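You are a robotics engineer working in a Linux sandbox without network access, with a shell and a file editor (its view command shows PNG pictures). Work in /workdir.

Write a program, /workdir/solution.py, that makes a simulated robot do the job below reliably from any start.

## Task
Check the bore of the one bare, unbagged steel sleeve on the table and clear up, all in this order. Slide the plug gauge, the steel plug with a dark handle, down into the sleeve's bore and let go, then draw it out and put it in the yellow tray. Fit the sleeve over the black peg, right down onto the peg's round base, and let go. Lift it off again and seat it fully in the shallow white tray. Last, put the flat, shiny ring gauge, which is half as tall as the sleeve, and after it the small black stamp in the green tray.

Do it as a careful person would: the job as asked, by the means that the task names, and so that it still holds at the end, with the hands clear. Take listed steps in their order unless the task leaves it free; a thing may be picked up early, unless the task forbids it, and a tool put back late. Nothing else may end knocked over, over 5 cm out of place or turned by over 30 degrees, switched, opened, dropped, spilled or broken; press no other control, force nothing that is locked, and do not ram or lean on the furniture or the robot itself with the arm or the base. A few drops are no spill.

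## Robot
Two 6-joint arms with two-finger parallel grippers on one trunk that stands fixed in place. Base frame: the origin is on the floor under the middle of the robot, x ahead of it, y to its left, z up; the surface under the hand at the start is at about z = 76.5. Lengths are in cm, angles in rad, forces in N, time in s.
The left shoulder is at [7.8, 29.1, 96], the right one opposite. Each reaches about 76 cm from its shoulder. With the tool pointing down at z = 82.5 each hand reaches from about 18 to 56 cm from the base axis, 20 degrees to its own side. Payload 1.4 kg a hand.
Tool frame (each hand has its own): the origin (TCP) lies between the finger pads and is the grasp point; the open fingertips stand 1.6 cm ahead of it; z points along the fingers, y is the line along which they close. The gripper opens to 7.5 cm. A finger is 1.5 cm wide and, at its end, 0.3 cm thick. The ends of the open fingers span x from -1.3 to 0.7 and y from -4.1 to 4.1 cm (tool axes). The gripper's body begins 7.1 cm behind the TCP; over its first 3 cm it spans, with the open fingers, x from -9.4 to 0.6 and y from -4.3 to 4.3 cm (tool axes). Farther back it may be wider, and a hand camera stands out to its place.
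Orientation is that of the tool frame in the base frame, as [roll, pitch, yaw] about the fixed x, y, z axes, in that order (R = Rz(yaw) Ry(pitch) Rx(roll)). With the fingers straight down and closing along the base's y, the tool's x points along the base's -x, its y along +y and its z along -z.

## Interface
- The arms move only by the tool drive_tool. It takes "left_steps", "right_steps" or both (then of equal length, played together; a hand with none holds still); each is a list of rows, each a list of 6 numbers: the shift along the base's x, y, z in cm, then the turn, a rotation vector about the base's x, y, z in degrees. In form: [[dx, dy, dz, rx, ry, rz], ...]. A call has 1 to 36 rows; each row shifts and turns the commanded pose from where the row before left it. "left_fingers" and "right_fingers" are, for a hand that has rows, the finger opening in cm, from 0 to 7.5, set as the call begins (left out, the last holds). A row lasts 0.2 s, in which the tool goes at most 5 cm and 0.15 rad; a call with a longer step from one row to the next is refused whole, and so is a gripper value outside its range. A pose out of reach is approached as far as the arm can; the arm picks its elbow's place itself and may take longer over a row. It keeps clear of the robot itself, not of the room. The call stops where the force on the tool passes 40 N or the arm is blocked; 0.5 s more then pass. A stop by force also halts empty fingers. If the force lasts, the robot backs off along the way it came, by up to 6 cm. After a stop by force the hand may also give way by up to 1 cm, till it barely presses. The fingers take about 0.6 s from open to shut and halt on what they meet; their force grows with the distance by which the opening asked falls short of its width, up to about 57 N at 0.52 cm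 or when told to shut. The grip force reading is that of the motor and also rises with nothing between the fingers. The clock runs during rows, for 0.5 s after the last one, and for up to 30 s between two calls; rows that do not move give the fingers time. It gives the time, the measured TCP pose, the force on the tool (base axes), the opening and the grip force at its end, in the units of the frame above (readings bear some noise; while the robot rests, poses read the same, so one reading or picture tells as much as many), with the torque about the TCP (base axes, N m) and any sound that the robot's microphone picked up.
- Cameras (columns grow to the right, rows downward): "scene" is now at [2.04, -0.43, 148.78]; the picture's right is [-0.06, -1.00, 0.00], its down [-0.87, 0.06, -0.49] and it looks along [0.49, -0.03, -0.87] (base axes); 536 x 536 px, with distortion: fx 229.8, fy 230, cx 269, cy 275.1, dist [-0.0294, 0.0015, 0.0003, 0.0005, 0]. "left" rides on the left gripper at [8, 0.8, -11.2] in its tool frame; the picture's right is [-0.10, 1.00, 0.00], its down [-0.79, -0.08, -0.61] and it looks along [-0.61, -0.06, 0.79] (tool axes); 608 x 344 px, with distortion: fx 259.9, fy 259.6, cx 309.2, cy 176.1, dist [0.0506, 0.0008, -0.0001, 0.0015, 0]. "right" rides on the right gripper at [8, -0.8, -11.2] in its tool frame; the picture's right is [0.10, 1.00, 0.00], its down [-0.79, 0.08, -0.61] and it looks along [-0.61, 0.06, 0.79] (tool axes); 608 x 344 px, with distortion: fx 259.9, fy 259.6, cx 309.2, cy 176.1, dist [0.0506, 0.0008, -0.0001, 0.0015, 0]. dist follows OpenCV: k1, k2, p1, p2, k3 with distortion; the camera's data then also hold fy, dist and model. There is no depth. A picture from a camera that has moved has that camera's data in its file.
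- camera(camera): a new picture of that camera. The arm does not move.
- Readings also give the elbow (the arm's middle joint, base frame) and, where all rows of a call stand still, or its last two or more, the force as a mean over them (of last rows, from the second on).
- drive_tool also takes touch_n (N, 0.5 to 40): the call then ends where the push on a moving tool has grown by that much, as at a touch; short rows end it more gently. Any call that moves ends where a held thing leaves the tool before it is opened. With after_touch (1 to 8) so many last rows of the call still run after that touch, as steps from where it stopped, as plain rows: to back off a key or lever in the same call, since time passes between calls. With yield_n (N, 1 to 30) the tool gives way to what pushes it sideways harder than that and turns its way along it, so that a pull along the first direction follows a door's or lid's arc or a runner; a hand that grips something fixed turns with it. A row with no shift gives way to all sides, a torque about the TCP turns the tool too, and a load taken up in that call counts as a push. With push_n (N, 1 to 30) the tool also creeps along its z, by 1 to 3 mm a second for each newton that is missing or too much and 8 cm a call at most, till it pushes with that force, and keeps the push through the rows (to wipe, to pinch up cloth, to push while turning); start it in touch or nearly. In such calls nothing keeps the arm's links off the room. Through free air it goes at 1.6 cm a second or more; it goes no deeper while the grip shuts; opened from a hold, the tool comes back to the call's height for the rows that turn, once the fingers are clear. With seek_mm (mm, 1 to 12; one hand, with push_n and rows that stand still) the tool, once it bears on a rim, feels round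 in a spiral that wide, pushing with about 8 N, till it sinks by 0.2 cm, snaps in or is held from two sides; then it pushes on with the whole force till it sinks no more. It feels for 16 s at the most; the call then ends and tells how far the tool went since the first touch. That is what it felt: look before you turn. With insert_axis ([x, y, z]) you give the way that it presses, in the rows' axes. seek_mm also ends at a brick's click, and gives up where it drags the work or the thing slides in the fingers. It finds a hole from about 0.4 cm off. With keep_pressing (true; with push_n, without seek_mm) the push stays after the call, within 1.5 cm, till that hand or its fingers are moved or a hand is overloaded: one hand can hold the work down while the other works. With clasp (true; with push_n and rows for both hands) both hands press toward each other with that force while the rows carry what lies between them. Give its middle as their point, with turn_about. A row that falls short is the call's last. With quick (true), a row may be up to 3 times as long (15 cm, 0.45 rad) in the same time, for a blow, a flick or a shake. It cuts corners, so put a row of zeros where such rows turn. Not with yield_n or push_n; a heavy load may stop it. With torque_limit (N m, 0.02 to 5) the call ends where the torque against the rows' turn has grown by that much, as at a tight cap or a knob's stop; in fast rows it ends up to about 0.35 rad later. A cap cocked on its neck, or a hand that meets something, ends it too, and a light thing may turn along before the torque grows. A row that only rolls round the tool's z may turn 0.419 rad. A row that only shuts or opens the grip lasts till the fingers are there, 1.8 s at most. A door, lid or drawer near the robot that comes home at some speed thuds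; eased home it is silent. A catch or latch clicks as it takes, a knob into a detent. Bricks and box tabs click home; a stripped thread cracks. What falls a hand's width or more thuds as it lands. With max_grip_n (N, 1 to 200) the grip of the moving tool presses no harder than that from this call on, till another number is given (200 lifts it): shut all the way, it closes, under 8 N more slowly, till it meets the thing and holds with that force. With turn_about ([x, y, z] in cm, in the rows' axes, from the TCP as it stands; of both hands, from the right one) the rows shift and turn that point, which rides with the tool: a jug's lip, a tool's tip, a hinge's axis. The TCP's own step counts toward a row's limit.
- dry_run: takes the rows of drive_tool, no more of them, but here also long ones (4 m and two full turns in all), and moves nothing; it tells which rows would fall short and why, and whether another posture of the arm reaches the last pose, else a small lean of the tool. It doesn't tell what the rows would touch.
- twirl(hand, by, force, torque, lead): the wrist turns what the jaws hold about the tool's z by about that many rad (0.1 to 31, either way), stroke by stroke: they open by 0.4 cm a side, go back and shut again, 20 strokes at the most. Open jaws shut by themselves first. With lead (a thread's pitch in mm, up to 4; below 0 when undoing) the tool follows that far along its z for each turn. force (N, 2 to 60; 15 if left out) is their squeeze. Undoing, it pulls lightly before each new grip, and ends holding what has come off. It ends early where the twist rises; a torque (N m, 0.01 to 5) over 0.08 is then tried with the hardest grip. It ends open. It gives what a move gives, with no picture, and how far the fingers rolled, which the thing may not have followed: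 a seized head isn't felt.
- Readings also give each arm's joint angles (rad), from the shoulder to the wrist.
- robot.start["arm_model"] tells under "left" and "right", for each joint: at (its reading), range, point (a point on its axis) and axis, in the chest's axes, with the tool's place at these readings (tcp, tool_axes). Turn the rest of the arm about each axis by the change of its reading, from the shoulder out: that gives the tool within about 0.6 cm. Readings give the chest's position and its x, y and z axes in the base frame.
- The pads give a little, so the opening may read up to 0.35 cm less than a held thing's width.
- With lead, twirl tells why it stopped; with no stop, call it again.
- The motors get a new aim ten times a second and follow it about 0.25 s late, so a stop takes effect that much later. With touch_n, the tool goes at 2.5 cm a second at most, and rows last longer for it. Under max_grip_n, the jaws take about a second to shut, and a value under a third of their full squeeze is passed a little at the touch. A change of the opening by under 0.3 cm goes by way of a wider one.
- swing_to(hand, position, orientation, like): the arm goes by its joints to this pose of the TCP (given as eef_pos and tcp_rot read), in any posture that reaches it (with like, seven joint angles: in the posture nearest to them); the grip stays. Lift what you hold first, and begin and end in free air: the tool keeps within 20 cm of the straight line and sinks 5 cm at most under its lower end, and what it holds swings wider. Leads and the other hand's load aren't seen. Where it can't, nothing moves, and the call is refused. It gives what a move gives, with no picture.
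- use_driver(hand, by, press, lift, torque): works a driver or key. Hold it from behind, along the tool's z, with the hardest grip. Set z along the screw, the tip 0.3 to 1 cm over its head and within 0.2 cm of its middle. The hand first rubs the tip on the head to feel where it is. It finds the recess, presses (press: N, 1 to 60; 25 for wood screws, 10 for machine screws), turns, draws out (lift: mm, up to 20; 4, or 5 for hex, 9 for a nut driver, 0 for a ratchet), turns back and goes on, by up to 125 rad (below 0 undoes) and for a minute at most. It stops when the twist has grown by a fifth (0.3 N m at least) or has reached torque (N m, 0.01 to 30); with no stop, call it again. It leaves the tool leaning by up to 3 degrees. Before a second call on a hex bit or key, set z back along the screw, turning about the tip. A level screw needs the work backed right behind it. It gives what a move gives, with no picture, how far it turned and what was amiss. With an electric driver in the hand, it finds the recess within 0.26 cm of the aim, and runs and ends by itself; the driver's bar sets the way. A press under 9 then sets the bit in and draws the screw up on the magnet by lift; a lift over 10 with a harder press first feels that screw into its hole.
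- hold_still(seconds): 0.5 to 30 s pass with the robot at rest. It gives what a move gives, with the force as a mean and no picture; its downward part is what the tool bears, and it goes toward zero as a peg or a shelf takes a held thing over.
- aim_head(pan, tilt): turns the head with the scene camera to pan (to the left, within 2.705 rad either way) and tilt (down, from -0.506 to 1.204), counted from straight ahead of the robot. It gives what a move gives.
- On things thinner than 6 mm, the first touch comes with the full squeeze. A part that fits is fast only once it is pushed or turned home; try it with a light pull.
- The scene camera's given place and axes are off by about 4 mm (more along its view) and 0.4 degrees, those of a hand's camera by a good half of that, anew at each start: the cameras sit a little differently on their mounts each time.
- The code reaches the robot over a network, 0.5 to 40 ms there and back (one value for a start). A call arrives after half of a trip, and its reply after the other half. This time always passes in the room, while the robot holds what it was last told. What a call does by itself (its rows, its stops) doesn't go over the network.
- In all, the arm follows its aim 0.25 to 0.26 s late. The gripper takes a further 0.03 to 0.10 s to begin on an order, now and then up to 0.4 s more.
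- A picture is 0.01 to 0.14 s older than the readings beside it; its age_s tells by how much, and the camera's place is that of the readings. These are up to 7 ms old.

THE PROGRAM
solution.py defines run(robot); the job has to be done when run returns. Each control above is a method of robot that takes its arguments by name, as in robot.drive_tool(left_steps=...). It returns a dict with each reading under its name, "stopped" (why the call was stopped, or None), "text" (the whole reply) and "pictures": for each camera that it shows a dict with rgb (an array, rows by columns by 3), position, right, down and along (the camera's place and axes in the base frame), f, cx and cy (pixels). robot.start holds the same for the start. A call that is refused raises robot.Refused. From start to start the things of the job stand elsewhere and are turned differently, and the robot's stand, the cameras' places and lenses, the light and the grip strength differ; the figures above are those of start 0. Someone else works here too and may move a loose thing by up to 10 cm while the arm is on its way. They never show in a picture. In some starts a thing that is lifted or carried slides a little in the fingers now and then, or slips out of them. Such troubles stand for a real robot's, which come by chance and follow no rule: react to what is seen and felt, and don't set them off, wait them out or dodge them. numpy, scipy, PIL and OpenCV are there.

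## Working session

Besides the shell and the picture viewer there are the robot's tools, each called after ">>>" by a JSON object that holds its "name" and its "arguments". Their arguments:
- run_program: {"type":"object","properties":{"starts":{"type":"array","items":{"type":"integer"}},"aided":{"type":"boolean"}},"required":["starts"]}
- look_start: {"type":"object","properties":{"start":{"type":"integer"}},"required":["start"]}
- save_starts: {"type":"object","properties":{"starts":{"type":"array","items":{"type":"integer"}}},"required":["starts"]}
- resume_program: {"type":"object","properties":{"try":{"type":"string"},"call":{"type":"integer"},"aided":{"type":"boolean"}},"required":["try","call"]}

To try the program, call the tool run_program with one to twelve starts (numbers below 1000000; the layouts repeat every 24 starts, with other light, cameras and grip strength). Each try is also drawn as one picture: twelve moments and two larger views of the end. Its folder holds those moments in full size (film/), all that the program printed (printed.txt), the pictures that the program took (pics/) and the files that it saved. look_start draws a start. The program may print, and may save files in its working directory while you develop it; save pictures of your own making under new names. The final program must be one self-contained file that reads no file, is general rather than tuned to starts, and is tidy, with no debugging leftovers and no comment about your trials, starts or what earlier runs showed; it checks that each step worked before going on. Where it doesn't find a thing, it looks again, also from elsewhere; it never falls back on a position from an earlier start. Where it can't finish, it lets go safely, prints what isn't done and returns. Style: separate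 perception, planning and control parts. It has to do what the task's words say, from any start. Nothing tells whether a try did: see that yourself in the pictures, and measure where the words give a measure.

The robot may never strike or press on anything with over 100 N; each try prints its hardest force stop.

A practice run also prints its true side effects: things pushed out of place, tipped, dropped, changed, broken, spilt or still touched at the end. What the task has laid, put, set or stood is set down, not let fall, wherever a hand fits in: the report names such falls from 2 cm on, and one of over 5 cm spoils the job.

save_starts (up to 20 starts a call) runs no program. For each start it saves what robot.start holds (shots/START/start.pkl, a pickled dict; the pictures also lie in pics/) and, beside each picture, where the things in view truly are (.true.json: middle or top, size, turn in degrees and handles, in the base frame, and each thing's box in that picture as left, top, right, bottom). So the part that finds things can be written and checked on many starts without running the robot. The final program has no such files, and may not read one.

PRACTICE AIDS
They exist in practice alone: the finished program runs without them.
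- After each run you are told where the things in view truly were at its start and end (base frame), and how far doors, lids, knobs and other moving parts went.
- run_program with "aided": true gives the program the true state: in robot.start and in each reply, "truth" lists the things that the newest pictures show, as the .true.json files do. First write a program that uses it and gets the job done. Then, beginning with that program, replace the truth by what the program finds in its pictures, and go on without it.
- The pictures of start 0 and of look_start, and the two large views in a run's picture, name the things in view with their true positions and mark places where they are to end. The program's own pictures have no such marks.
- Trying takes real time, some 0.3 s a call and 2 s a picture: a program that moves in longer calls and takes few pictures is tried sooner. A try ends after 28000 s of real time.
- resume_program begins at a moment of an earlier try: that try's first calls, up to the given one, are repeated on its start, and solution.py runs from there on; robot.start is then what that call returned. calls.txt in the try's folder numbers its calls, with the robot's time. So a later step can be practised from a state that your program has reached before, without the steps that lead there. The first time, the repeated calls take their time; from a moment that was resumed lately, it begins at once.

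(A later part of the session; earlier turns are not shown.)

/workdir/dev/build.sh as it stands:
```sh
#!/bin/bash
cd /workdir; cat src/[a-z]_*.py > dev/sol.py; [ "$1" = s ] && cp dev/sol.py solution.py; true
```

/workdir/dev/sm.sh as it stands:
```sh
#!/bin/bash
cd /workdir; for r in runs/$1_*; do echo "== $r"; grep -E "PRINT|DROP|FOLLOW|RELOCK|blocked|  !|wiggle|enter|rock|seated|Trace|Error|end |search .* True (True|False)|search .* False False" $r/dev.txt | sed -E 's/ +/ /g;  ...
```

>>> {"name": "run_program", "arguments": {"starts": [54,55,56,57,58], "aided": true}}

```text
start 54: the program ran to its end; ended at 335 s after 206 calls; force stops 0; side effects: none; picture: runs/019_start54/film.png
truly, at the start (base frame, cm): plug gauge middle [47.6, -21.8, 82.0], turned 1.0 degrees; sleeve's bore top [33.1, -10.0, 76.5], turned 21.0 degrees; yellow sample tray top [47.9, -37.1, 76.7], turned -37.0 degrees; bare steel sleeve middle [33.1, -10.0, 78.2], turned 21.0 degrees; base of the gauge peg top [51.0, -8.0, 77.6], turned 90.0 degrees; white to-measure tray top [62.0, -6.5, 76.8], turned 90.0 degrees; 30 mm ring gauge middle [33.8, 21.6, 77.4], turned 115.0 degrees; green bore-ok tray top [52.6, 17.6, 76.7], turned 88.0 degrees; pre-inked inspection stamp middle [35.8, 0.3, 79.9], turned 12.0 degrees; lid middle [50.0, -72.0, 101.3], turned 90.0 degrees; yellow sample tray middle [47.9, -37.1, 78.2], turned -37.0 degrees; green bore-ok tray middle [52.6, 17.6, 78.2], turned 88.0 degrees; green water bottle middle [50.0, -72.0, 89.1], turned 90.0 degrees
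truly, at the end (base frame, cm): plug gauge middle [44.4, -34.3, 82.4], turned -18.0 degrees; sleeve's bore top [62.4, -9.1, 76.9], turned 14.0 degrees; bare steel sleeve middle [62.4, -9.1, 78.6], turned 14.0 degrees; base of the gauge peg top [51.0, -8.0, 77.6], turned 90.0 degrees; white to-measure tray top [62.0, -6.5, 76.8], turned 90.0 degrees; 30 mm ring gauge middle [53.1, 20.8, 77.8], turned 121.0 degrees; green bore-ok tray top [52.6, 17.6, 76.7], turned 88.0 degrees; pre-inked inspection stamp middle [52.4, 13.1, 80.3], turned -10.0 degrees; lid middle [50.0, -72.0, 101.3], turned 90.0 degrees; green water bottle middle [50.0, -72.0, 89.1], turned 90.0 degrees; yellow sample tray middle [47.9, -37.1, 78.2], turned -37.0 degrees
Trying to slide the plug gauge into the sleeve: harness: it has slipped out.

start 55: the program ran to its end; ended at 427 s after 267 calls; force stops 0; side effects: none; picture: runs/019_start55/film.png
truly, at the start (base frame, cm): plug gauge middle [37.1, -16.5, 82.0], turned 18.0 degrees; sleeve's bore top [37.6, -5.4, 76.5], turned 125.0 degrees; yellow sample tray top [42.4, -33.7, 76.7], turned -7.0 degrees; bare steel sleeve middle [37.6, -5.4, 78.2], turned 125.0 degrees; base of the gauge peg top [51.0, -8.0, 77.6], turned 90.0 degrees; white to-measure tray top [62.0, -6.5, 76.8], turned 90.0 degrees; 30 mm ring gauge middle [35.6, 39.4, 77.4], turned -166.0 degrees; pre-inked inspection stamp middle [48.2, 10.1, 79.9], turned -141.0 degrees; yellow sample tray middle [42.4, -33.7, 78.2], turned -7.0 degrees; black bore gauge peg middle [51.0, -8.0, 79.4], turned 90.0 degrees; bagged steel sleeve middle [70.3, -34.5, 78.3], turned 34.0 degrees; bagged steel sleeve middle [71.3, -26.5, 78.3], turned 112.0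 degrees; bagged steel sleeve middle [69.0, -42.5, 78.3], turned 53.0 degrees; white to-measure tray middle [62.0, -6.5, 77.5], turned 90.0 degrees; bagged steel sleeve middle [71.3, -18.9, 78.3], turned -172.0 degrees; green bore-ok tray middle [54.9, 27.7, 78.2], turned 95.0 degrees
truly, at the end (base frame, cm): plug gauge middle [37.8, -33.1, 82.4], turned -10.0 degrees; sleeve's bore top [62.1, -9.2, 76.9], turned 111.0 degrees; yellow sample tray top [42.4, -33.7, 76.7], turned -7.0 degrees; bare steel sleeve middle [62.1, -9.2, 78.6], turned 111.0 degrees; base of the gauge peg top [50.9, -8.0, 77.6], turned 90.0 degrees; white to-measure tray top [62.0, -6.5, 76.8], turned 90.0 degrees; 30 mm ring gauge middle [54.7, 30.9, 77.8], turned -177.0 degrees; green bore-ok tray top [54.9, 27.7, 76.7], turned 95.0 degrees; pre-inked inspection stamp middle [55.3, 23.2, 80.3], turned -175.0 degrees; yellow sample tray middle [42.4, -33.7, 78.2], turned -7.0 degrees; green water bottle middle [50.0, -72.0, 89.1], turned 90.0 degrees
Trying to slide the plug gauge into the sleeve: harness: it has slipped out.
Trying to fit the sleeve over the peg: harness: it has slipped out.
Trying to seat the sleeve in the white tray: the sleeve has slid in the fingers.

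start 56: the program ran to its end; ended at 961 s after 419 calls; force stops 0; side effects: plug gauge on the floor; plug gauge was dropped, not set down; picture: runs/019_start56/film.png
truly, at the start (base frame, cm): plug gauge middle [48.1, 4.7, 82.0], turned 153.0 degrees; sleeve's bore top [37.7, 14.5, 76.5], turned -145.0 degrees; yellow sample tray top [58.7, 16.3, 76.7], turned 135.0 degrees; bare steel sleeve middle [37.7, 14.5, 78.2], turned -145.0 degrees; base of the gauge peg top [45.3, 26.9, 77.6], turned 135.0 degrees; white to-measure tray top [52.0, 35.7, 76.8], turned 135.0 degrees; 30 mm ring gauge middle [3.3, 53.8, 77.4], turned 175.0 degrees; green bore-ok tray top [27.0, 49.6, 76.7], turned -43.0 degrees; pre-inked inspection stamp middle [25.0, 35.2, 79.9], turned -131.0 degrees; green bore-ok tray middle [27.0, 49.6, 78.2], turned -43.0 degrees; black bore gauge peg middle [45.3, 26.9, 79.4], turned 135.0 degrees; white to-measure tray middle [52.0, 35.7, 77.5], turned 135.0 degrees; bagged steel sleeve middle [35.7, 65.4, 78.5], turned 175.0 degrees; milky bag middle [35.4, 66.3, 76.6]; milky bag middle [34.5, 66.8, 76.7]; bagged steel sleeve middle [54.7, 57.0, 78.3], turned 92.0 degrees
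truly, at the end (base frame, cm): sleeve's bore top [37.7, 14.5, 76.5], turned -145.0 degrees; yellow sample tray top [58.7, 16.3, 76.7], turned 135.0 degrees; bare steel sleeve middle [37.7, 14.5, 78.2], turned -145.0 degrees; base of the gauge peg top [45.3, 26.9, 77.6], turned 135.0 degrees; white to-measure tray top [52.0, 35.7, 76.8], turned 135.0 degrees; 30 mm ring gauge middle [3.3, 53.8, 77.4], turned 175.0 degrees; green bore-ok tray top [27.0, 49.6, 76.7], turned -43.0 degrees; pre-inked inspection stamp middle [25.0, 35.2, 79.9], turned -131.0 degrees; green bore-ok tray middle [27.0, 49.6, 78.2], turned -43.0 degrees; bagged steel sleeve middle [35.7, 65.4, 78.5], turned 175.0 degrees; milky bag middle [34.5, 66.8, 76.7]; milky bag middle [35.4, 66.3, 76.6]; light blue rag middle [15.0, 80.4, 77.4], its own corners [[20.2, 82.3, 76.8], [13.6, 91.8, 76.8], [3.6, 80.1, 76.8], [14.1, 68.2, 76.9]], 79% lying open
Trying to slide the plug gauge into the sleeve: harness: it has slipped out.
Trying to slide the plug gauge into the sleeve: the plug is not where it was.
Trying to slide the plug gauge into the sleeve: the plug is not where it was.
Trying to slide the plug gauge into the sleeve: the plug is not where it was.
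Trying to slide the plug gauge into the sleeve: the plug is not where it was.
Trying to slide the plug gauge into the sleeve: the plug is not where it was.
Trying to slide the plug gauge into the sleeve: the plug is not where it was.
Trying to slide the plug gauge into the sleeve: the plug is not where it was.
Not done: slide the plug gauge into the sleeve.
Not done: put the plug gauge in the yellow tray.
Not done: fit the sleeve over the peg.
Not done: seat the sleeve in the white tray.
Not done: put the ring gauge in the green tray.
Not done: put the stamp in the green tray.

start 57: the program ran to its end; ended at 465 s after 286 calls; force stops 0; side effects: none; picture: runs/019_start57/film.png
truly, at the start (base frame, cm): plug gauge middle [40.2, -20.8, 82.0], turned 78.0 degrees; sleeve's bore top [38.8, -8.3, 76.5], turned -141.0 degrees; yellow sample tray top [58.0, -25.0, 76.7], turned 90.0 degrees; bare steel sleeve middle [38.8, -8.3, 78.2], turned -141.0 degrees; base of the gauge peg top [56.0, -8.0, 77.6], turned 90.0 degrees; white to-measure tray top [67.0, -6.5, 76.8], turned 90.0 degrees; 30 mm ring gauge middle [47.3, 33.4, 77.4], turned 96.0 degrees; green bore-ok tray top [59.1, 20.7, 76.7], turned 88.0 degrees; pre-inked inspection stamp middle [43.9, 9.5, 79.9], turned 134.0 degrees; lid middle [55.0, -72.0, 101.3], turned 90.0 degrees; green water bottle middle [55.0, -72.0, 89.1], turned 90.0 degrees; green bore-ok tray middle [59.1, 20.7, 78.2], turned 88.0 degrees; black bore gauge peg middle [56.0, -8.0, 79.4], turned 90.0 degrees
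truly, at the end (base frame, cm): plug gauge middle [57.9, -29.4, 82.4], turned 62.0 degrees; sleeve's bore top [67.2, -10.5, 76.9], turned -121.0 degrees; yellow sample tray top [58.0, -25.0, 76.7], turned 90.0 degrees; bare steel sleeve middle [67.2, -10.5, 78.6], turned -121.0 degrees; base of the gauge peg top [56.0, -8.0, 77.6], turned 90.0 degrees; white to-measure tray top [67.0, -6.5, 76.8], turned 90.0 degrees; 30 mm ring gauge middle [59.1, 23.7, 77.8], turned 82.0 degrees; green bore-ok tray top [59.1, 20.7, 76.7], turned 88.0 degrees; pre-inked inspection stamp middle [58.9, 16.3, 80.3], turned 171.0 degrees; lid middle [55.0, -72.0, 101.3], turned 90.0 degrees
Trying to slide the plug gauge into the sleeve: harness: it has slipped out.
Trying to fit the sleeve over the peg: harness: it has slipped out.
Trying to put the ring gauge in the green tray: harness: it has slipped out.
Trying to put the ring gauge in the green tray: the ring has been moved.
Trying to put the stamp in the green tray: the stamp has slid in the fingers.

start 58: the program ran to its end; ended at 449 s after 281 calls; force stops 0; side effects: none; picture: runs/019_start58/film.png
truly, at the start (base frame, cm): plug gauge middle [42.2, -31.6, 82.0], turned -108.0 degrees; sleeve's bore top [40.2, -0.6, 76.5], turned 1.0 degrees; yellow sample tray top [53.0, -25.0, 76.7], turned 90.0 degrees; bare steel sleeve middle [40.2, -0.6, 78.2], turned 1.0 degrees; base of the gauge peg top [51.0, -8.0, 77.6], turned 90.0 degrees; white to-measure tray top [62.0, -6.5, 76.8], turned 90.0 degrees; 30 mm ring gauge middle [35.8, 28.3, 77.4], turned 121.0 degrees; green bore-ok tray top [51.0, 30.5, 76.7], turned 107.0 degrees; pre-inked inspection stamp middle [48.6, 5.4, 79.9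], turned 73.0 degrees; black bore gauge peg middle [51.0, -8.0, 79.4], turned 90.0 degrees; green bore-ok tray middle [51.0, 30.5, 78.2], turned 107.0 degrees; yellow sample tray middle [53.0, -25.0, 78.2], turned 90.0 degrees
truly, at the end (base frame, cm): plug gauge middle [53.4, -29.3, 82.4], turned -100.0 degrees; sleeve's bore top [61.4, -11.6, 76.9], turned 16.0 degrees; yellow sample tray top [53.0, -25.0, 76.7], turned 90.0 degrees; bare steel sleeve middle [61.4, -11.6, 78.6], turned 16.0 degrees; base of the gauge peg top [50.8, -8.1, 77.6], turned 87.0 degrees; white to-measure tray top [62.0, -6.5, 76.8], turned 90.0 degrees; 30 mm ring gauge middle [50.7, 33.7, 77.8], turned 131.0 degrees; green bore-ok tray top [51.0, 30.5, 76.7], turned 107.0 degrees; pre-inked inspection stamp middle [52.2, 26.3, 80.3], turned -170.0 degrees; lid middle [50.0, -72.0, 101.3], turned 90.0 degrees; green water bottle middle [50.0, -72.0, 89.1], turned 90.0 degrees
Trying to slide the plug gauge into the sleeve: the plug has slid in the fingers.
Trying to put the plug gauge in the yellow tray: the plug has slid in the fingers.
Trying to seat the sleeve in the white tray: the sleeve has slid in the fingers.
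```

```bash
cd /workdir; dev/build.sh s; cp -r src dev/old/src_019
```

```text
(no output)
```

>>> {"name": "run_program", "arguments": {"starts": [66,67,72,73,74,75,76,77,78,79], "aided": false}}

```text
start 66: the program ran to its end; ended at 371 s after 221 calls; force stops 0; side effects: none; picture: runs/020_start66/film.png
truly, at the start (base frame, cm): plug gauge middle [49.0, -22.9, 82.0], turned -38.0 degrees; sleeve's bore top [35.8, -13.4, 76.5], turned 75.0 degrees; yellow sample tray top [44.6, -35.3, 76.7], turned -168.0 degrees; bare steel sleeve middle [35.8, -13.4, 78.2], turned 75.0 degrees; base of the gauge peg top [51.0, -8.0, 77.6], turned 90.0 degrees; white to-measure tray top [62.0, -6.5, 76.8], turned 90.0 degrees; 30 mm ring gauge middle [34.8, 29.6, 77.4], turned -43.0 degrees; green bore-ok tray top [54.0, 22.0, 76.7], turned 90.0 degrees; pre-inked inspection stamp middle [32.9, 8.1, 79.9], turned 160.0 degrees; yellow sample tray middle [44.6, -35.3, 78.2], turned -168.0 degrees; lid middle [50.0, -72.0, 101.3], turned 90.0 degrees; green bore-ok tray middle [54.0, 22.0, 78.2], turned 90.0 degrees; green water bottle middle [50.0, -72.0, 89.1], turned 90.0 degrees
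truly, at the end (base frame, cm): plug gauge middle [40.3, -36.1, 82.4], turned -57.0 degrees; sleeve's bore top [62.3, -9.0, 76.9], turned 76.0 degrees; yellow sample tray top [44.6, -35.3, 76.7], turned -168.0 degrees; bare steel sleeve middle [62.3, -9.0, 78.6], turned 76.0 degrees; base of the gauge peg top [51.0, -8.0, 77.6], turned 90.0 degrees; white to-measure tray top [62.0, -6.5, 76.8], turned 90.0 degrees; 30 mm ring gauge middle [54.0, 25.1, 77.8], turned -53.0 degrees; green bore-ok tray top [54.0, 22.0, 76.7], turned 90.0 degrees; pre-inked inspection stamp middle [54.2, 17.5, 80.3], turned -179.0 degrees; lid middle [50.0, -72.0, 101.3], turned 90.0 degrees; yellow sample tray middle [44.6, -35.3, 78.2], turned -168.0 degrees; green water bottle middle [50.0, -72.0, 89.1], turned 90.0 degrees
Trying to put the ring gauge in the green tray: the ring has slipped out of the fingers.

start 67: the program ran to its end; ended at 318 s after 193 calls; force stops 0; side effects: none; picture: runs/020_start67/film.png
truly, at the start (base frame, cm): plug gauge middle [36.8, -15.1, 82.0], turned -167.0 degrees; sleeve's bore top [33.5, -6.3, 76.5], turned -163.0 degrees; yellow sample tray top [46.4, -34.1, 76.7], turned -18.0 degrees; bare steel sleeve middle [33.5, -6.3, 78.2], turned -163.0 degrees; base of the gauge peg top [51.0, -8.0, 77.6], turned 90.0 degrees; white to-measure tray top [62.0, -6.5, 76.8], turned 90.0 degrees; 30 mm ring gauge middle [38.6, 12.6, 77.4], turned -42.0 degrees; green bore-ok tray top [52.3, 22.6, 76.7], turned 83.0 degrees; pre-inked inspection stamp middle [45.7, 3.8, 79.9], turned 144.0 degrees; yellow sample tray middle [46.4, -34.1, 78.2], turned -18.0 degrees; green bore-ok tray middle [52.3, 22.6, 78.2], turned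 83.0 degrees; black bore gauge peg middle [51.0, -8.0, 79.4], turned 90.0 degrees; bagged steel sleeve middle [70.3, -34.5, 78.3], turned 34.0 degrees; bagged steel sleeve middle [69.0, -42.5, 78.3], turned 53.0 degrees; bagged steel sleeve middle [71.3, -26.5, 78.3], turned 112.0 degrees; bagged steel sleeve middle [71.5, 26.0, 78.5], turned 130.0 degrees
truly, at the end (base frame, cm): plug gauge middle [42.3, -32.7, 82.4], turned 168.0 degrees; sleeve's bore top [62.0, -9.4, 76.9], turned -171.0 degrees; yellow sample tray top [46.4, -34.1, 76.7], turned -18.0 degrees; bare steel sleeve middle [62.0, -9.4, 78.6], turned -171.0 degrees; base of the gauge peg top [51.0, -8.0, 77.6], turned 90.0 degrees; white to-measure tray top [62.0, -6.5, 76.8], turned 90.0 degrees; 30 mm ring gauge middle [53.0, 25.8, 77.8], turned -36.0 degrees; green bore-ok tray top [52.3, 22.6, 76.7], turned 83.0 degrees; pre-inked inspection stamp middle [51.6, 18.1, 80.3], turned 173.0 degrees; lid middle [50.0, -72.0, 101.3], turned 90.0 degrees; green water bottle middle [50.0, -72.0, 89.1], turned 90.0 degrees; yellow sample tray middle [46.4, -34.1, 78.2], turned -18.0 degrees
Trying to put the ring gauge in the green tray: the ring has been moved.

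start 72: the program ran to its end; ended at 313 s after 180 calls; force stops 0; side effects: none; picture: runs/020_start72/film.png
truly, at the start (base frame, cm): plug gauge middle [36.2, -22.4, 82.0], turned 127.0 degrees; sleeve's bore top [28.7, -12.0, 76.5], turned 18.0 degrees; yellow sample tray top [50.2, -27.7, 76.7], turned 79.0 degrees; bare steel sleeve middle [28.7, -12.0, 78.2], turned 18.0 degrees; base of the gauge peg top [46.0, -8.0, 77.6], turned 90.0 degrees; white to-measure tray top [57.0, -6.5, 76.8], turned 90.0 degrees; 30 mm ring gauge middle [35.5, 33.3, 77.4], turned 36.0 degrees; pre-inked inspection stamp middle [37.9, 13.8, 79.9], turned 27.0 degrees; lid middle [45.0, -72.0, 101.3], turned 90.0 degrees; green water bottle middle [45.0, -72.0, 89.1], turned 90.0 degrees; black bore gauge peg middle [46.0, -8.0, 79.4], turned 90.0 degrees; green bore-ok tray middle [49.0, 22.0, 78.2], turned 90.0 degrees; yellow sample tray middle [50.2, -27.7, 78.2], turned 79.0 degrees; white to-measure tray middle [57.0, -6.5, 77.5], turned 90.0 degrees; bagged steel sleeve middle [64.0, -42.5, 78.3], turned 53.0 degrees
truly, at the end (base frame, cm): plug gauge middle [49.5, -32.1, 82.4], turned 101.0 degrees; sleeve's bore top [57.3, -9.1, 76.9], turned -12.0 degrees; yellow sample tray top [50.2, -27.7, 76.7], turned 79.0 degrees; bare steel sleeve middle [57.3, -9.1, 78.6], turned -12.0 degrees; base of the gauge peg top [46.0, -7.9, 77.6], turned 90.0 degrees; white to-measure tray top [57.0, -6.5, 76.8], turned 90.0 degrees; 30 mm ring gauge middle [49.5, 25.2, 77.8], turned 28.0 degrees; green bore-ok tray top [49.0, 22.0, 76.7], turned 90.0 degrees; pre-inked inspection stamp middle [48.9, 17.5, 80.3], turned 1.0 degrees; green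 water bottle middle [45.0, -72.0, 89.1], turned 90.0 degrees

start 73: the program ran to its end; ended at 309 s after 186 calls; force stops 0; side effects: none; picture: runs/020_start73/film.png
truly, at the start (base frame, cm): plug gauge middle [36.7, -19.1, 82.0], turned -178.0 degrees; sleeve's bore top [29.6, 1.0, 76.5], turned 20.0 degrees; yellow sample tray top [48.0, -25.0, 76.7], turned 90.0 degrees; bare steel sleeve middle [29.6, 1.0, 78.2], turned 20.0 degrees; base of the gauge peg top [46.0, -8.0, 77.6], turned 90.0 degrees; white to-measure tray top [57.0, -6.5, 76.8], turned 90.0 degrees; 30 mm ring gauge middle [37.0, 39.0, 77.4], turned 86.0 degrees; green bore-ok tray top [48.3, 22.3, 76.7], turned -89.0 degrees; pre-inked inspection stamp middle [48.6, 8.1, 79.9], turned 154.0 degrees; lid middle [45.0, -72.0, 101.3], turned 90.0 degrees; green bore-ok tray middle [48.3, 22.3, 78.2], turned -89.0 degrees; green water bottle middle [45.0, -72.0, 89.1], turned 90.0 degrees; yellow sample tray middle [48.0, -25.0, 78.2], turned 90.0 degrees; black bore gauge peg middle [46.0, -8.0, 79.4], turned 90.0 degrees; bagged steel sleeve middle [64.0, -42.5, 78.3], turned 53.0 degrees; white to-measure tray middle [57.0, -6.5, 77.5], turned 90.0 degrees
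truly, at the end (base frame, cm): plug gauge middle [48.1, -29.4, 82.4], turned 169.0 degrees; sleeve's bore top [57.6, -8.9, 76.9], turned -1.0 degrees; yellow sample tray top [48.0, -25.0, 76.7], turned 90.0 degrees; bare steel sleeve middle [57.6, -8.9, 78.6], turned -1.0 degrees; base of the gauge peg top [45.9, -8.0, 77.6], turned 89.0 degrees; white to-measure tray top [57.0, -6.5, 76.8], turned 90.0 degrees; 30 mm ring gauge middle [48.5, 25.4, 77.8], turned 64.0 degrees; green bore-ok tray top [48.3, 22.3, 76.7], turned -89.0 degrees; pre-inked inspection stamp middle [48.2, 17.8, 80.3], turned -178.0 degrees; green water bottle middle [45.0, -72.0, 89.1], turned 90.0 degrees

start 74: the program ran to its end; ended at 313 s after 186 calls; force stops 0; side effects: none; picture: runs/020_start74/film.png
truly, at the start (base frame, cm): plug gauge middle [40.7, -27.9, 82.0], turned 168.0 degrees; sleeve's bore top [39.4, -11.0, 76.5], turned -171.0 degrees; yellow sample tray top [53.7, -33.7, 76.7], turned 106.0 degrees; bare steel sleeve middle [39.4, -11.0, 78.2], turned -171.0 degrees; base of the gauge peg top [51.0, -8.0, 77.6], turned 90.0 degrees; white to-measure tray top [62.0, -6.5, 76.8], turned 90.0 degrees; 30 mm ring gauge middle [37.5, 29.3, 77.4], turned 88.0 degrees; green bore-ok tray top [51.1, 15.1, 76.7], turned -5.0 degrees; pre-inked inspection stamp middle [39.2, -0.7, 79.9], turned -166.0 degrees; black bore gauge peg middle [51.0, -8.0, 79.4], turned 90.0 degrees; green bore-ok tray middle [51.1, 15.1, 78.2], turned -5.0 degrees; yellow sample tray middle [53.7, -33.7, 78.2], turned 106.0 degrees; white to-measure tray middle [62.0, -6.5, 77.5], turned 90.0 degrees
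truly, at the end (base frame, cm): plug gauge middle [53.4, -32.3, 82.4], turned 163.0 degrees; sleeve's bore top [61.8, -9.4, 76.9], turned -169.0 degrees; yellow sample tray top [53.7, -33.7, 76.7], turned 106.0 degrees; bare steel sleeve middle [61.8, -9.4, 78.6], turned -169.0 degrees; base of the gauge peg top [51.0, -8.0, 77.6], turned 90.0 degrees; white to-measure tray top [62.0, -6.5, 76.8], turned 90.0 degrees; 30 mm ring gauge middle [47.8, 15.2, 77.8], turned 16.0 degrees; green bore-ok tray top [51.1, 15.1, 76.7], turned -5.0 degrees; pre-inked inspection stamp middle [52.7, 15.0, 80.3], turned -95.0 degrees; lid middle [50.0, -72.0, 101.3], turned 90.0 degrees; green water bottle middle [50.0, -72.0, 89.1], turned 90.0 degrees

start 75: the program ran to its end; ended at 307 s after 179 calls; force stops 0; side effects: none; picture: runs/020_start75/film.png
truly, at the start (base frame, cm): plug gauge middle [34.4, -16.4, 82.0], turned 69.0 degrees; sleeve's bore top [33.4, -2.2, 76.5], turned -176.0 degrees; yellow sample tray top [37.4, -32.6, 76.7], turned -61.0 degrees; bare steel sleeve middle [33.4, -2.2, 78.2], turned -176.0 degrees; base of the gauge peg top [46.0, -13.0, 77.6], turned 90.0 degrees; white to-measure tray top [57.0, -11.5, 76.8], turned 90.0 degrees; 30 mm ring gauge middle [34.6, 29.6, 77.4], turned -112.0 degrees; green bore-ok tray top [48.6, 22.0, 76.7], turned 82.0 degrees; pre-inked inspection stamp middle [35.2, 17.7, 79.9], turned 123.0 degrees; black bore gauge peg middle [46.0, -13.0, 79.4], turned 90.0 degrees; yellow sample tray middle [37.4, -32.6, 78.2], turned -61.0 degrees; green bore-ok tray middle [48.6, 22.0, 78.2], turned 82.0 degrees; white to-measure tray middle [57.0, -11.5, 77.5], turned 90.0 degrees
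truly, at the end (base frame, cm): plug gauge middle [38.3, -33.9, 82.4], turned 30.0 degrees; sleeve's bore top [57.2, -11.6, 76.9], turned 146.0 degrees; yellow sample tray top [37.4, -32.6, 76.7], turned -61.0 degrees; bare steel sleeve middle [57.2, -11.6, 78.6], turned 146.0 degrees; base of the gauge peg top [46.0, -13.0, 77.6], turned 90.0 degrees; white to-measure tray top [57.0, -11.5, 76.8], turned 90.0 degrees; 30 mm ring gauge middle [48.8, 25.2, 77.8], turned -121.0 degrees; green bore-ok tray top [48.6, 22.0, 76.7], turned 82.0 degrees; pre-inked inspection stamp middle [47.9, 17.5, 80.3], turned 172.0 degrees; lid middle [45.0, -77.0, 101.3], turned 90.0 degrees; yellow sample tray middle [37.4, -32.6, 78.2], turned -61.0 degrees; green water bottle middle [45.0, -77.0, 89.1], turned 90.0 degrees

start 76: the program ran to its end; ended at 306 s after 182 calls; force stops 0; side effects: none; picture: runs/020_start76/film.png
truly, at the start (base frame, cm): plug gauge middle [40.0, -6.2, 82.0], turned 43.0 degrees; sleeve's bore top [36.0, 3.1, 76.5], turned 40.0 degrees; yellow sample tray top [49.5, -30.6, 76.7], turned 135.0 degrees; bare steel sleeve middle [36.0, 3.1, 78.2], turned 40.0 degrees; base of the gauge peg top [51.0, -3.0, 77.6], turned 90.0 degrees; white to-measure tray top [62.0, -1.5, 76.8], turned 90.0 degrees; 30 mm ring gauge middle [38.4, 29.3, 77.4], turned -91.0 degrees; green bore-ok tray top [54.0, 27.0, 76.7], turned 90.0 degrees; pre-inked inspection stamp middle [43.3, 16.9, 79.9], turned -143.0 degrees; yellow sample tray middle [49.5, -30.6, 78.2], turned 135.0 degrees; black bore gauge peg middle [51.0, -3.0, 79.4], turned 90.0 degrees; bagged steel sleeve middle [69.0, -37.5, 78.3], turned 53.0 degrees; bagged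 steel sleeve middle [70.3, -29.5, 78.3], turned 34.0 degrees; bagged steel sleeve middle [71.3, -21.5, 78.3], turned 112.0 degrees; bagged steel sleeve middle [71.3, -13.9, 78.3], turned -172.0 degrees; green bore-ok tray middle [54.0, 27.0, 78.2], turned 90.0 degrees
truly, at the end (base frame, cm): plug gauge middle [48.5, -29.5, 82.4], turned 13.0 degrees; sleeve's bore top [62.1, 0.8, 76.9], turned 30.0 degrees; yellow sample tray top [49.5, -30.6, 76.7], turned 135.0 degrees; bare steel sleeve middle [62.1, 0.8, 78.6], turned 30.0 degrees; base of the gauge peg top [51.0, -3.0, 77.6], turned 90.0 degrees; white to-measure tray top [62.0, -1.5, 76.8], turned 90.0 degrees; 30 mm ring gauge middle [54.3, 30.2, 77.8], turned -91.0 degrees; green bore-ok tray top [54.0, 27.0, 76.7], turned 90.0 degrees; pre-inked inspection stamp middle [53.8, 22.6, 80.3], turned 173.0 degrees; lid middle [50.0, -67.0, 101.3], turned 90.0 degrees; green water bottle middle [50.0, -67.0, 89.1], turned 90.0 degrees

start 77: the program ran to its end; ended at 360 s after 213 calls; force stops 0; side effects: none; picture: runs/020_start77/film.png
truly, at the start (base frame, cm): plug gauge middle [29.5, -13.5, 82.0], turned -172.0 degrees; sleeve's bore top [29.0, -4.0, 76.5], turned 151.0 degrees; yellow sample tray top [38.4, -26.6, 76.7], turned -3.0 degrees; bare steel sleeve middle [29.0, -4.0, 78.2], turned 151.0 degrees; base of the gauge peg top [46.0, -8.0, 77.6], turned 90.0 degrees; white to-measure tray top [57.0, -6.5, 76.8], turned 90.0 degrees; 30 mm ring gauge middle [31.5, 32.5, 77.4], turned -101.0 degrees; green bore-ok tray top [48.9, 31.8, 76.7], turned 88.0 degrees; pre-inked inspection stamp middle [30.3, 14.3, 79.9], turned -103.0 degrees; yellow sample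 tray middle [38.4, -26.6, 78.2], turned -3.0 degrees; black bore gauge peg middle [46.0, -8.0, 79.4], turned 90.0 degrees; bagged steel sleeve middle [65.3, -34.5, 78.3], turned 34.0 degrees; bagged steel sleeve middle [66.3, -26.5, 78.3], turned 112.0 degrees; bagged steel sleeve middle [64.0, -42.5, 78.3], turned 53.0 degrees; bagged steel sleeve middle [66.3, -18.9, 78.3], turned -172.0 degrees; white to-measure tray middle [57.0, -6.5, 77.5], turned 90.0 degrees
truly, at the end (base frame, cm): plug gauge middle [33.7, -26.4, 82.4], turned 159.0 degrees; sleeve's bore top [57.6, -8.9, 76.9], turned 123.0 degrees; yellow sample tray top [38.4, -26.6, 76.7], turned -3.0 degrees; bare steel sleeve middle [57.6, -8.9, 78.6], turned 123.0 degrees; base of the gauge peg top [46.0, -8.0, 77.6], turned 90.0 degrees; white to-measure tray top [57.0, -6.5, 76.8], turned 90.0 degrees; 30 mm ring gauge middle [49.4, 35.0, 77.8], turned -76.0 degrees; green bore-ok tray top [49.2, 31.8, 76.7], turned 87.0 degrees; pre-inked inspection stamp middle [48.8, 27.3, 80.3], turned -3.0 degrees; green water bottle middle [45.0, -72.0, 89.1], turned 90.0 degrees; yellow sample tray middle [38.4, -26.6, 78.2], turned -3.0 degrees
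Trying to seat the sleeve in the white tray: the sleeve has slipped out of the fingers.
Trying to put the ring gauge in the green tray: the ring has slipped out of the fingers.

start 78: the program ran to its end; ended at 323 s after 194 calls; force stops 0; side effects: none; picture: runs/020_start78/film.png
truly, at the start (base frame, cm): plug gauge middle [47.6, -21.8, 82.0], turned 1.0 degrees; sleeve's bore top [33.1, -10.0, 76.5], turned 21.0 degrees; yellow sample tray top [47.9, -37.1, 76.7], turned -37.0 degrees; bare steel sleeve middle [33.1, -10.0, 78.2], turned 21.0 degrees; base of the gauge peg top [51.0, -8.0, 77.6], turned 90.0 degrees; white to-measure tray top [62.0, -6.5, 76.8], turned 90.0 degrees; 30 mm ring gauge middle [33.8, 21.6, 77.4], turned 115.0 degrees; green bore-ok tray top [52.6, 17.6, 76.7], turned 88.0 degrees; pre-inked inspection stamp middle [35.8, 0.3, 79.9], turned 12.0 degrees; lid middle [50.0, -72.0, 101.3], turned 90.0 degrees; yellow sample tray middle [47.9, -37.1, 78.2], turned -37.0 degrees; green bore-ok tray middle [52.6, 17.6, 78.2], turned 88.0 degrees; green water bottle middle [50.0, -72.0, 89.1], turned 90.0 degrees
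truly, at the end (base frame, cm): plug gauge middle [44.2, -34.4, 82.4], turned -11.0 degrees; sleeve's bore top [62.1, -9.1, 76.9], turned 26.0 degrees; yellow sample tray top [47.9, -37.1, 76.7], turned -37.0 degrees; bare steel sleeve middle [62.1, -9.1, 78.6], turned 26.0 degrees; base of the gauge peg top [51.0, -8.0, 77.6], turned 90.0 degrees; white to-measure tray top [62.0, -6.5, 76.8], turned 90.0 degrees; 30 mm ring gauge middle [53.3, 20.9, 77.8], turned 128.0 degrees; green bore-ok tray top [52.6, 17.6, 76.7], turned 88.0 degrees; pre-inked inspection stamp middle [52.2, 13.2, 80.3], turned -2.0 degrees; lid middle [50.0, -72.0, 101.3], turned 90.0 degrees; green water bottle middle [50.0, -72.0, 89.1], turned 90.0 degrees; yellow sample tray middle [47.9, -37.1, 78.2], turned -37.0 degrees

start 79: the program ran to its end; ended at 390 s after 241 calls; force stops 0; side effects: none; picture: runs/020_start79/film.png
truly, at the start (base frame, cm): plug gauge middle [37.1, -16.5, 82.0], turned 18.0 degrees; sleeve's bore top [37.6, -5.4, 76.5], turned 125.0 degrees; yellow sample tray top [42.4, -33.7, 76.7], turned -7.0 degrees; bare steel sleeve middle [37.6, -5.4, 78.2], turned 125.0 degrees; base of the gauge peg top [51.0, -8.0, 77.6], turned 90.0 degrees; white to-measure tray top [62.0, -6.5, 76.8], turned 90.0 degrees; 30 mm ring gauge middle [35.6, 39.4, 77.4], turned -166.0 degrees; pre-inked inspection stamp middle [48.2, 10.1, 79.9], turned -141.0 degrees; yellow sample tray middle [42.4, -33.7, 78.2], turned -7.0 degrees; black bore gauge peg middle [51.0, -8.0, 79.4], turned 90.0 degrees; bagged steel sleeve middle [70.3, -34.5, 78.3], turned 34.0 degrees; bagged steel sleeve middle [71.3, -26.5, 78.3], turned 112.0 degrees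; bagged steel sleeve middle [69.0, -42.5, 78.3], turned 53.0 degrees; white to-measure tray middle [62.0, -6.5, 77.5], turned 90.0 degrees; bagged steel sleeve middle [71.3, -18.9, 78.3], turned -172.0 degrees; bagged steel sleeve middle [77.5, -30.5, 78.3], turned -129.0 degrees
truly, at the end (base frame, cm): plug gauge middle [37.8, -33.1, 82.4], turned -10.0 degrees; sleeve's bore top [62.1, -9.1, 76.9], turned 109.0 degrees; yellow sample tray top [42.4, -33.7, 76.7], turned -7.0 degrees; bare steel sleeve middle [62.1, -9.1, 78.6], turned 109.0 degrees; base of the gauge peg top [51.0, -8.0, 77.6], turned 90.0 degrees; white to-measure tray top [62.0, -6.5, 76.8], turned 90.0 degrees; 30 mm ring gauge middle [54.9, 30.9, 77.8], turned -169.0 degrees; green bore-ok tray top [54.9, 27.7, 76.7], turned 95.0 degrees; pre-inked inspection stamp middle [55.2, 23.3, 80.3], turned -175.0 degrees; yellow sample tray middle [42.4, -33.7, 78.2], turned -7.0 degrees; green water bottle middle [50.0, -72.0, 89.1], turned 90.0 degrees
Trying to slide the plug gauge into the sleeve: the plug has slid in the fingers.
Trying to put the ring gauge in the green tray: the ring has been moved.
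```

```bash
cd /workdir; dev/sm.sh 020 12 | cut -c1-420; grep -h "settle" runs/020_*/dev.txt | awk '{print $3}' | sort -n | tail -8 | tr '\n' ' '
```

```text
== runs/020_start66
[19] F:plug 0.36 0.55 [-0.02 0.01 0.42 -0. -0.03 -0. ] e2.17 r1.18 w0.32 w0.07 s0.09 [41] F:plug 0.43 0.51 [0.12 0.01] s0.08 e3.80 w0.97 w-0.09 s-0.02 [112] F:sleeve 0.40 0.48 [ 0.41 0.28] [119] F:sleeve 0.40 0.56 [ 0.28 -0.04 -0.34 -0. 0.03 0. ] s0.14 
[156] ! drive_tool stopped in row 10 (left hand): the held thing left the tool; the commanded pose is now the measured one ['stopp
[156] PRINT Trying to put the ring gauge in the green tray: the ring has slipped out of the fingers.
[161] S:ring- s-0.02 s-0.08 
[221] end 530.97 91.30
== runs/020_start67
e1.30 w0.14 s0.18 s0.03 e3.67 w0.23 s-0.06 [103] F:sleeve 0.42 0.53 [0.14 0.18] s-0.03 
[135] RELOCK 0.27 0.31
[135] PRINT Trying to put the ring gauge in the green tray: the ring has been moved.
s-0.04 [168] F:stamp 0.60 0.67 [0.02 0.03 0. 0. 0. 0.03] s-0.00 
[193] end 471.77 82.76
== runs/020_start72
e1.43 w0.11 s0.19 s-0.02 e4.06 w3.25 w3.43 w1.28 w-0.01 s0.11 s0.04 s-0.03 s-0.09 
[180] end 486.59 81.67
== runs/020_start73
e2.31 r1.52 w0.10 s0.15 s0.00 e3.88 w1.96 w0.15 s0.10 s0.19 s0.03 [172] F:stamp 0.38 0.75 [-0.39 0.04 0.73 -0.01 -0.12 -0. ] s0.05 
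[186] end 474.44 75.30
== runs/020_start74
e1.18 w0.61 w0.08 s0.11 s0.05 e3.94 w2.14 w0.14 s0.03 [106] F:sleeve 0.43 0.53 [ 0.17 0.21] s-0.03 s-0.03 [169] F:stamp 0.19 0.69 [ 0.38 -0. 1.27 0. -0.05 -0. ] s-0.00 
[186] end 466.26 79.67
== runs/020_start75
e1.37 w0.09 s0.06 s0.03 e3.85 w0.41 w-0.15 s-0.11 s0.10 s-0.01 s-0.07 
[179] end 466.88 82.83
== runs/020_start76
e2.02 r0.85 w0.18 s0.01 s0.02 e3.94 w-0.02 s-0.06 [97] F:sleeve 0.49 0.56 [ 0.16 -0.06] s0.05 s-0.07 s-0.18 
[182] end 467.41 76.09
== runs/020_start77
e1.48 w0.11 s0.11 s0.11 e3.91 w0.04 s0.04 [98] F:sleeve 0.50 0.55 [ 0.1 0.14] 
[102] PRINT Trying to seat the sleeve in the white tray: the sleeve has slipped out of the fingers.
s0.18 
[150] ! drive_tool stopped in row 11 (left hand): the held thing left the tool; the commanded pose is now the measured one ['stopp
[150] PRINT Trying to put the ring gauge in the green tray: the ring has slipped out of the fingers.
s-0.05 [199] F:stamp 0.50 0.72 [-0.31 -0.01 0.56 0.01 -0.1 0. ] s0.01 
[213] end 533.88 93.21
== runs/020_start78
e2.23 r2.22 e2.09 r1.18 w0.45 w0.13 s0.09 s0.03 e3.69 w-0.06 s-0.01 [115] F:sleeve 0.41 0.51 [ 0.37 0.13] [126] F:sleeve 0.48 0.60 [ 0.23 -0.1 -0.24 -0.02 0. -0.05] s0.05 s-0.11 [180] F:stamp 0.56 0.72 [-0.24 -0.02 0.22 0. -0.09 0.01] s0.02 
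[194] end 491.26 78.88
== runs/020_start79
[18] F:plug 0.21 0.44 [ 0.34 0.02 1.39 -0. 0.03 0. ] s0.02 
[30] PRINT Trying to slide the plug gauge into the sleeve: the plug has slid in the fingers.
e2.42 r2.43 [56] F:plug 0.36 0.49 [ 0.02 0.04 0.26 -0.01 0.02 0.01] [58] F:sleeve 0.47 0.54 [-0.03 -0.05] e2.10 r1.68 w1.47 w0.97 w0.07 s0.05 s0.01 e4.05 w-0.10 s-0.06 [147] F:sleeve 0.43 0.53 [ 0.14 0.18] s0.02 
[177] RELOCK 0.23 0.20
[177] PRINT Trying to put the ring gauge in the green tray: the ring has been moved.
s0.01 s-0.18 
[241] end 544.22 91.90
0.20 0.23 0.26 0.27 0.28 0.32 0.32 0.42 
```

```bash
cd /workdir; ls; ls dev src runs 2>/dev/null | head -120; wc -l src/*.py solution.py
```

```text
dev
pics
runs
shots
solution.py
src
start0
view
dev:
__pycache__
ap.sh
bg1.py
build.sh
c1.py
cal1.py
cal2.py
cal3.py
cal4.py
cf1.py
cf1_0.pkl
cf1_1.pkl
crop.py
dims.pkl
drop.py
dv.py
ed.py
ed1.py
ev1.py
ev1_0.log
ev1_0.pkl
ev1_1.log
ev1_1.pkl
ev2.py
fg.py
fg2.py
fr.py
k1.py
k2.py
kin0.py
lay.py
lk.py
mm.py
mont.py
mont2.py
mv.py
old
ov.py
p1.py
p2.py
p3.py
poses.pkl
res.py
rp.py
sc1.py
sc1_0.pkl
sc1_12.pkl
sc2.py
sc3.py
sc4.py
sc5.py
sc5_0.pkl
sc5_1.pkl
sc6.py
slide.py
sm.sh
sol.py
st1.pkl
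st1.py
st2.py
st3.py
sv.py
t1.py
t10.py
t11.py
t12.py
t13.py
t2.py
t3.py
t4.py
t5.py
t6.py
t7.py
t8.py
t9.py
tr.py
x1.py
x2.py
xl.py
zm.py

runs:
003_start0
004_start0
004_start13
004_start4
007_start0
007_start5
008_start0
008_start5
009_start0
009_start1
009_start2
009_start3
009_start4
009_start6
010_start1
010_start11
010_start4
010_start7
010_start8
010_start9
011_start10
011_start12
011_start7
011_start8
012_start11
012_start14
012_start15
012_start17
012_start18
012_start22
012_start8
012_start9
013_start22
014_start16
014_start19
014_start20
014_start21
   328 src/a_base.py
   249 src/b_view.py
   514 src/c_world.py
   237 src/d_plan.py
   208 src/e_control.py
   430 src/f_job.py
    69 src/z_dev.py
  2035 solution.py
  4070 total
```

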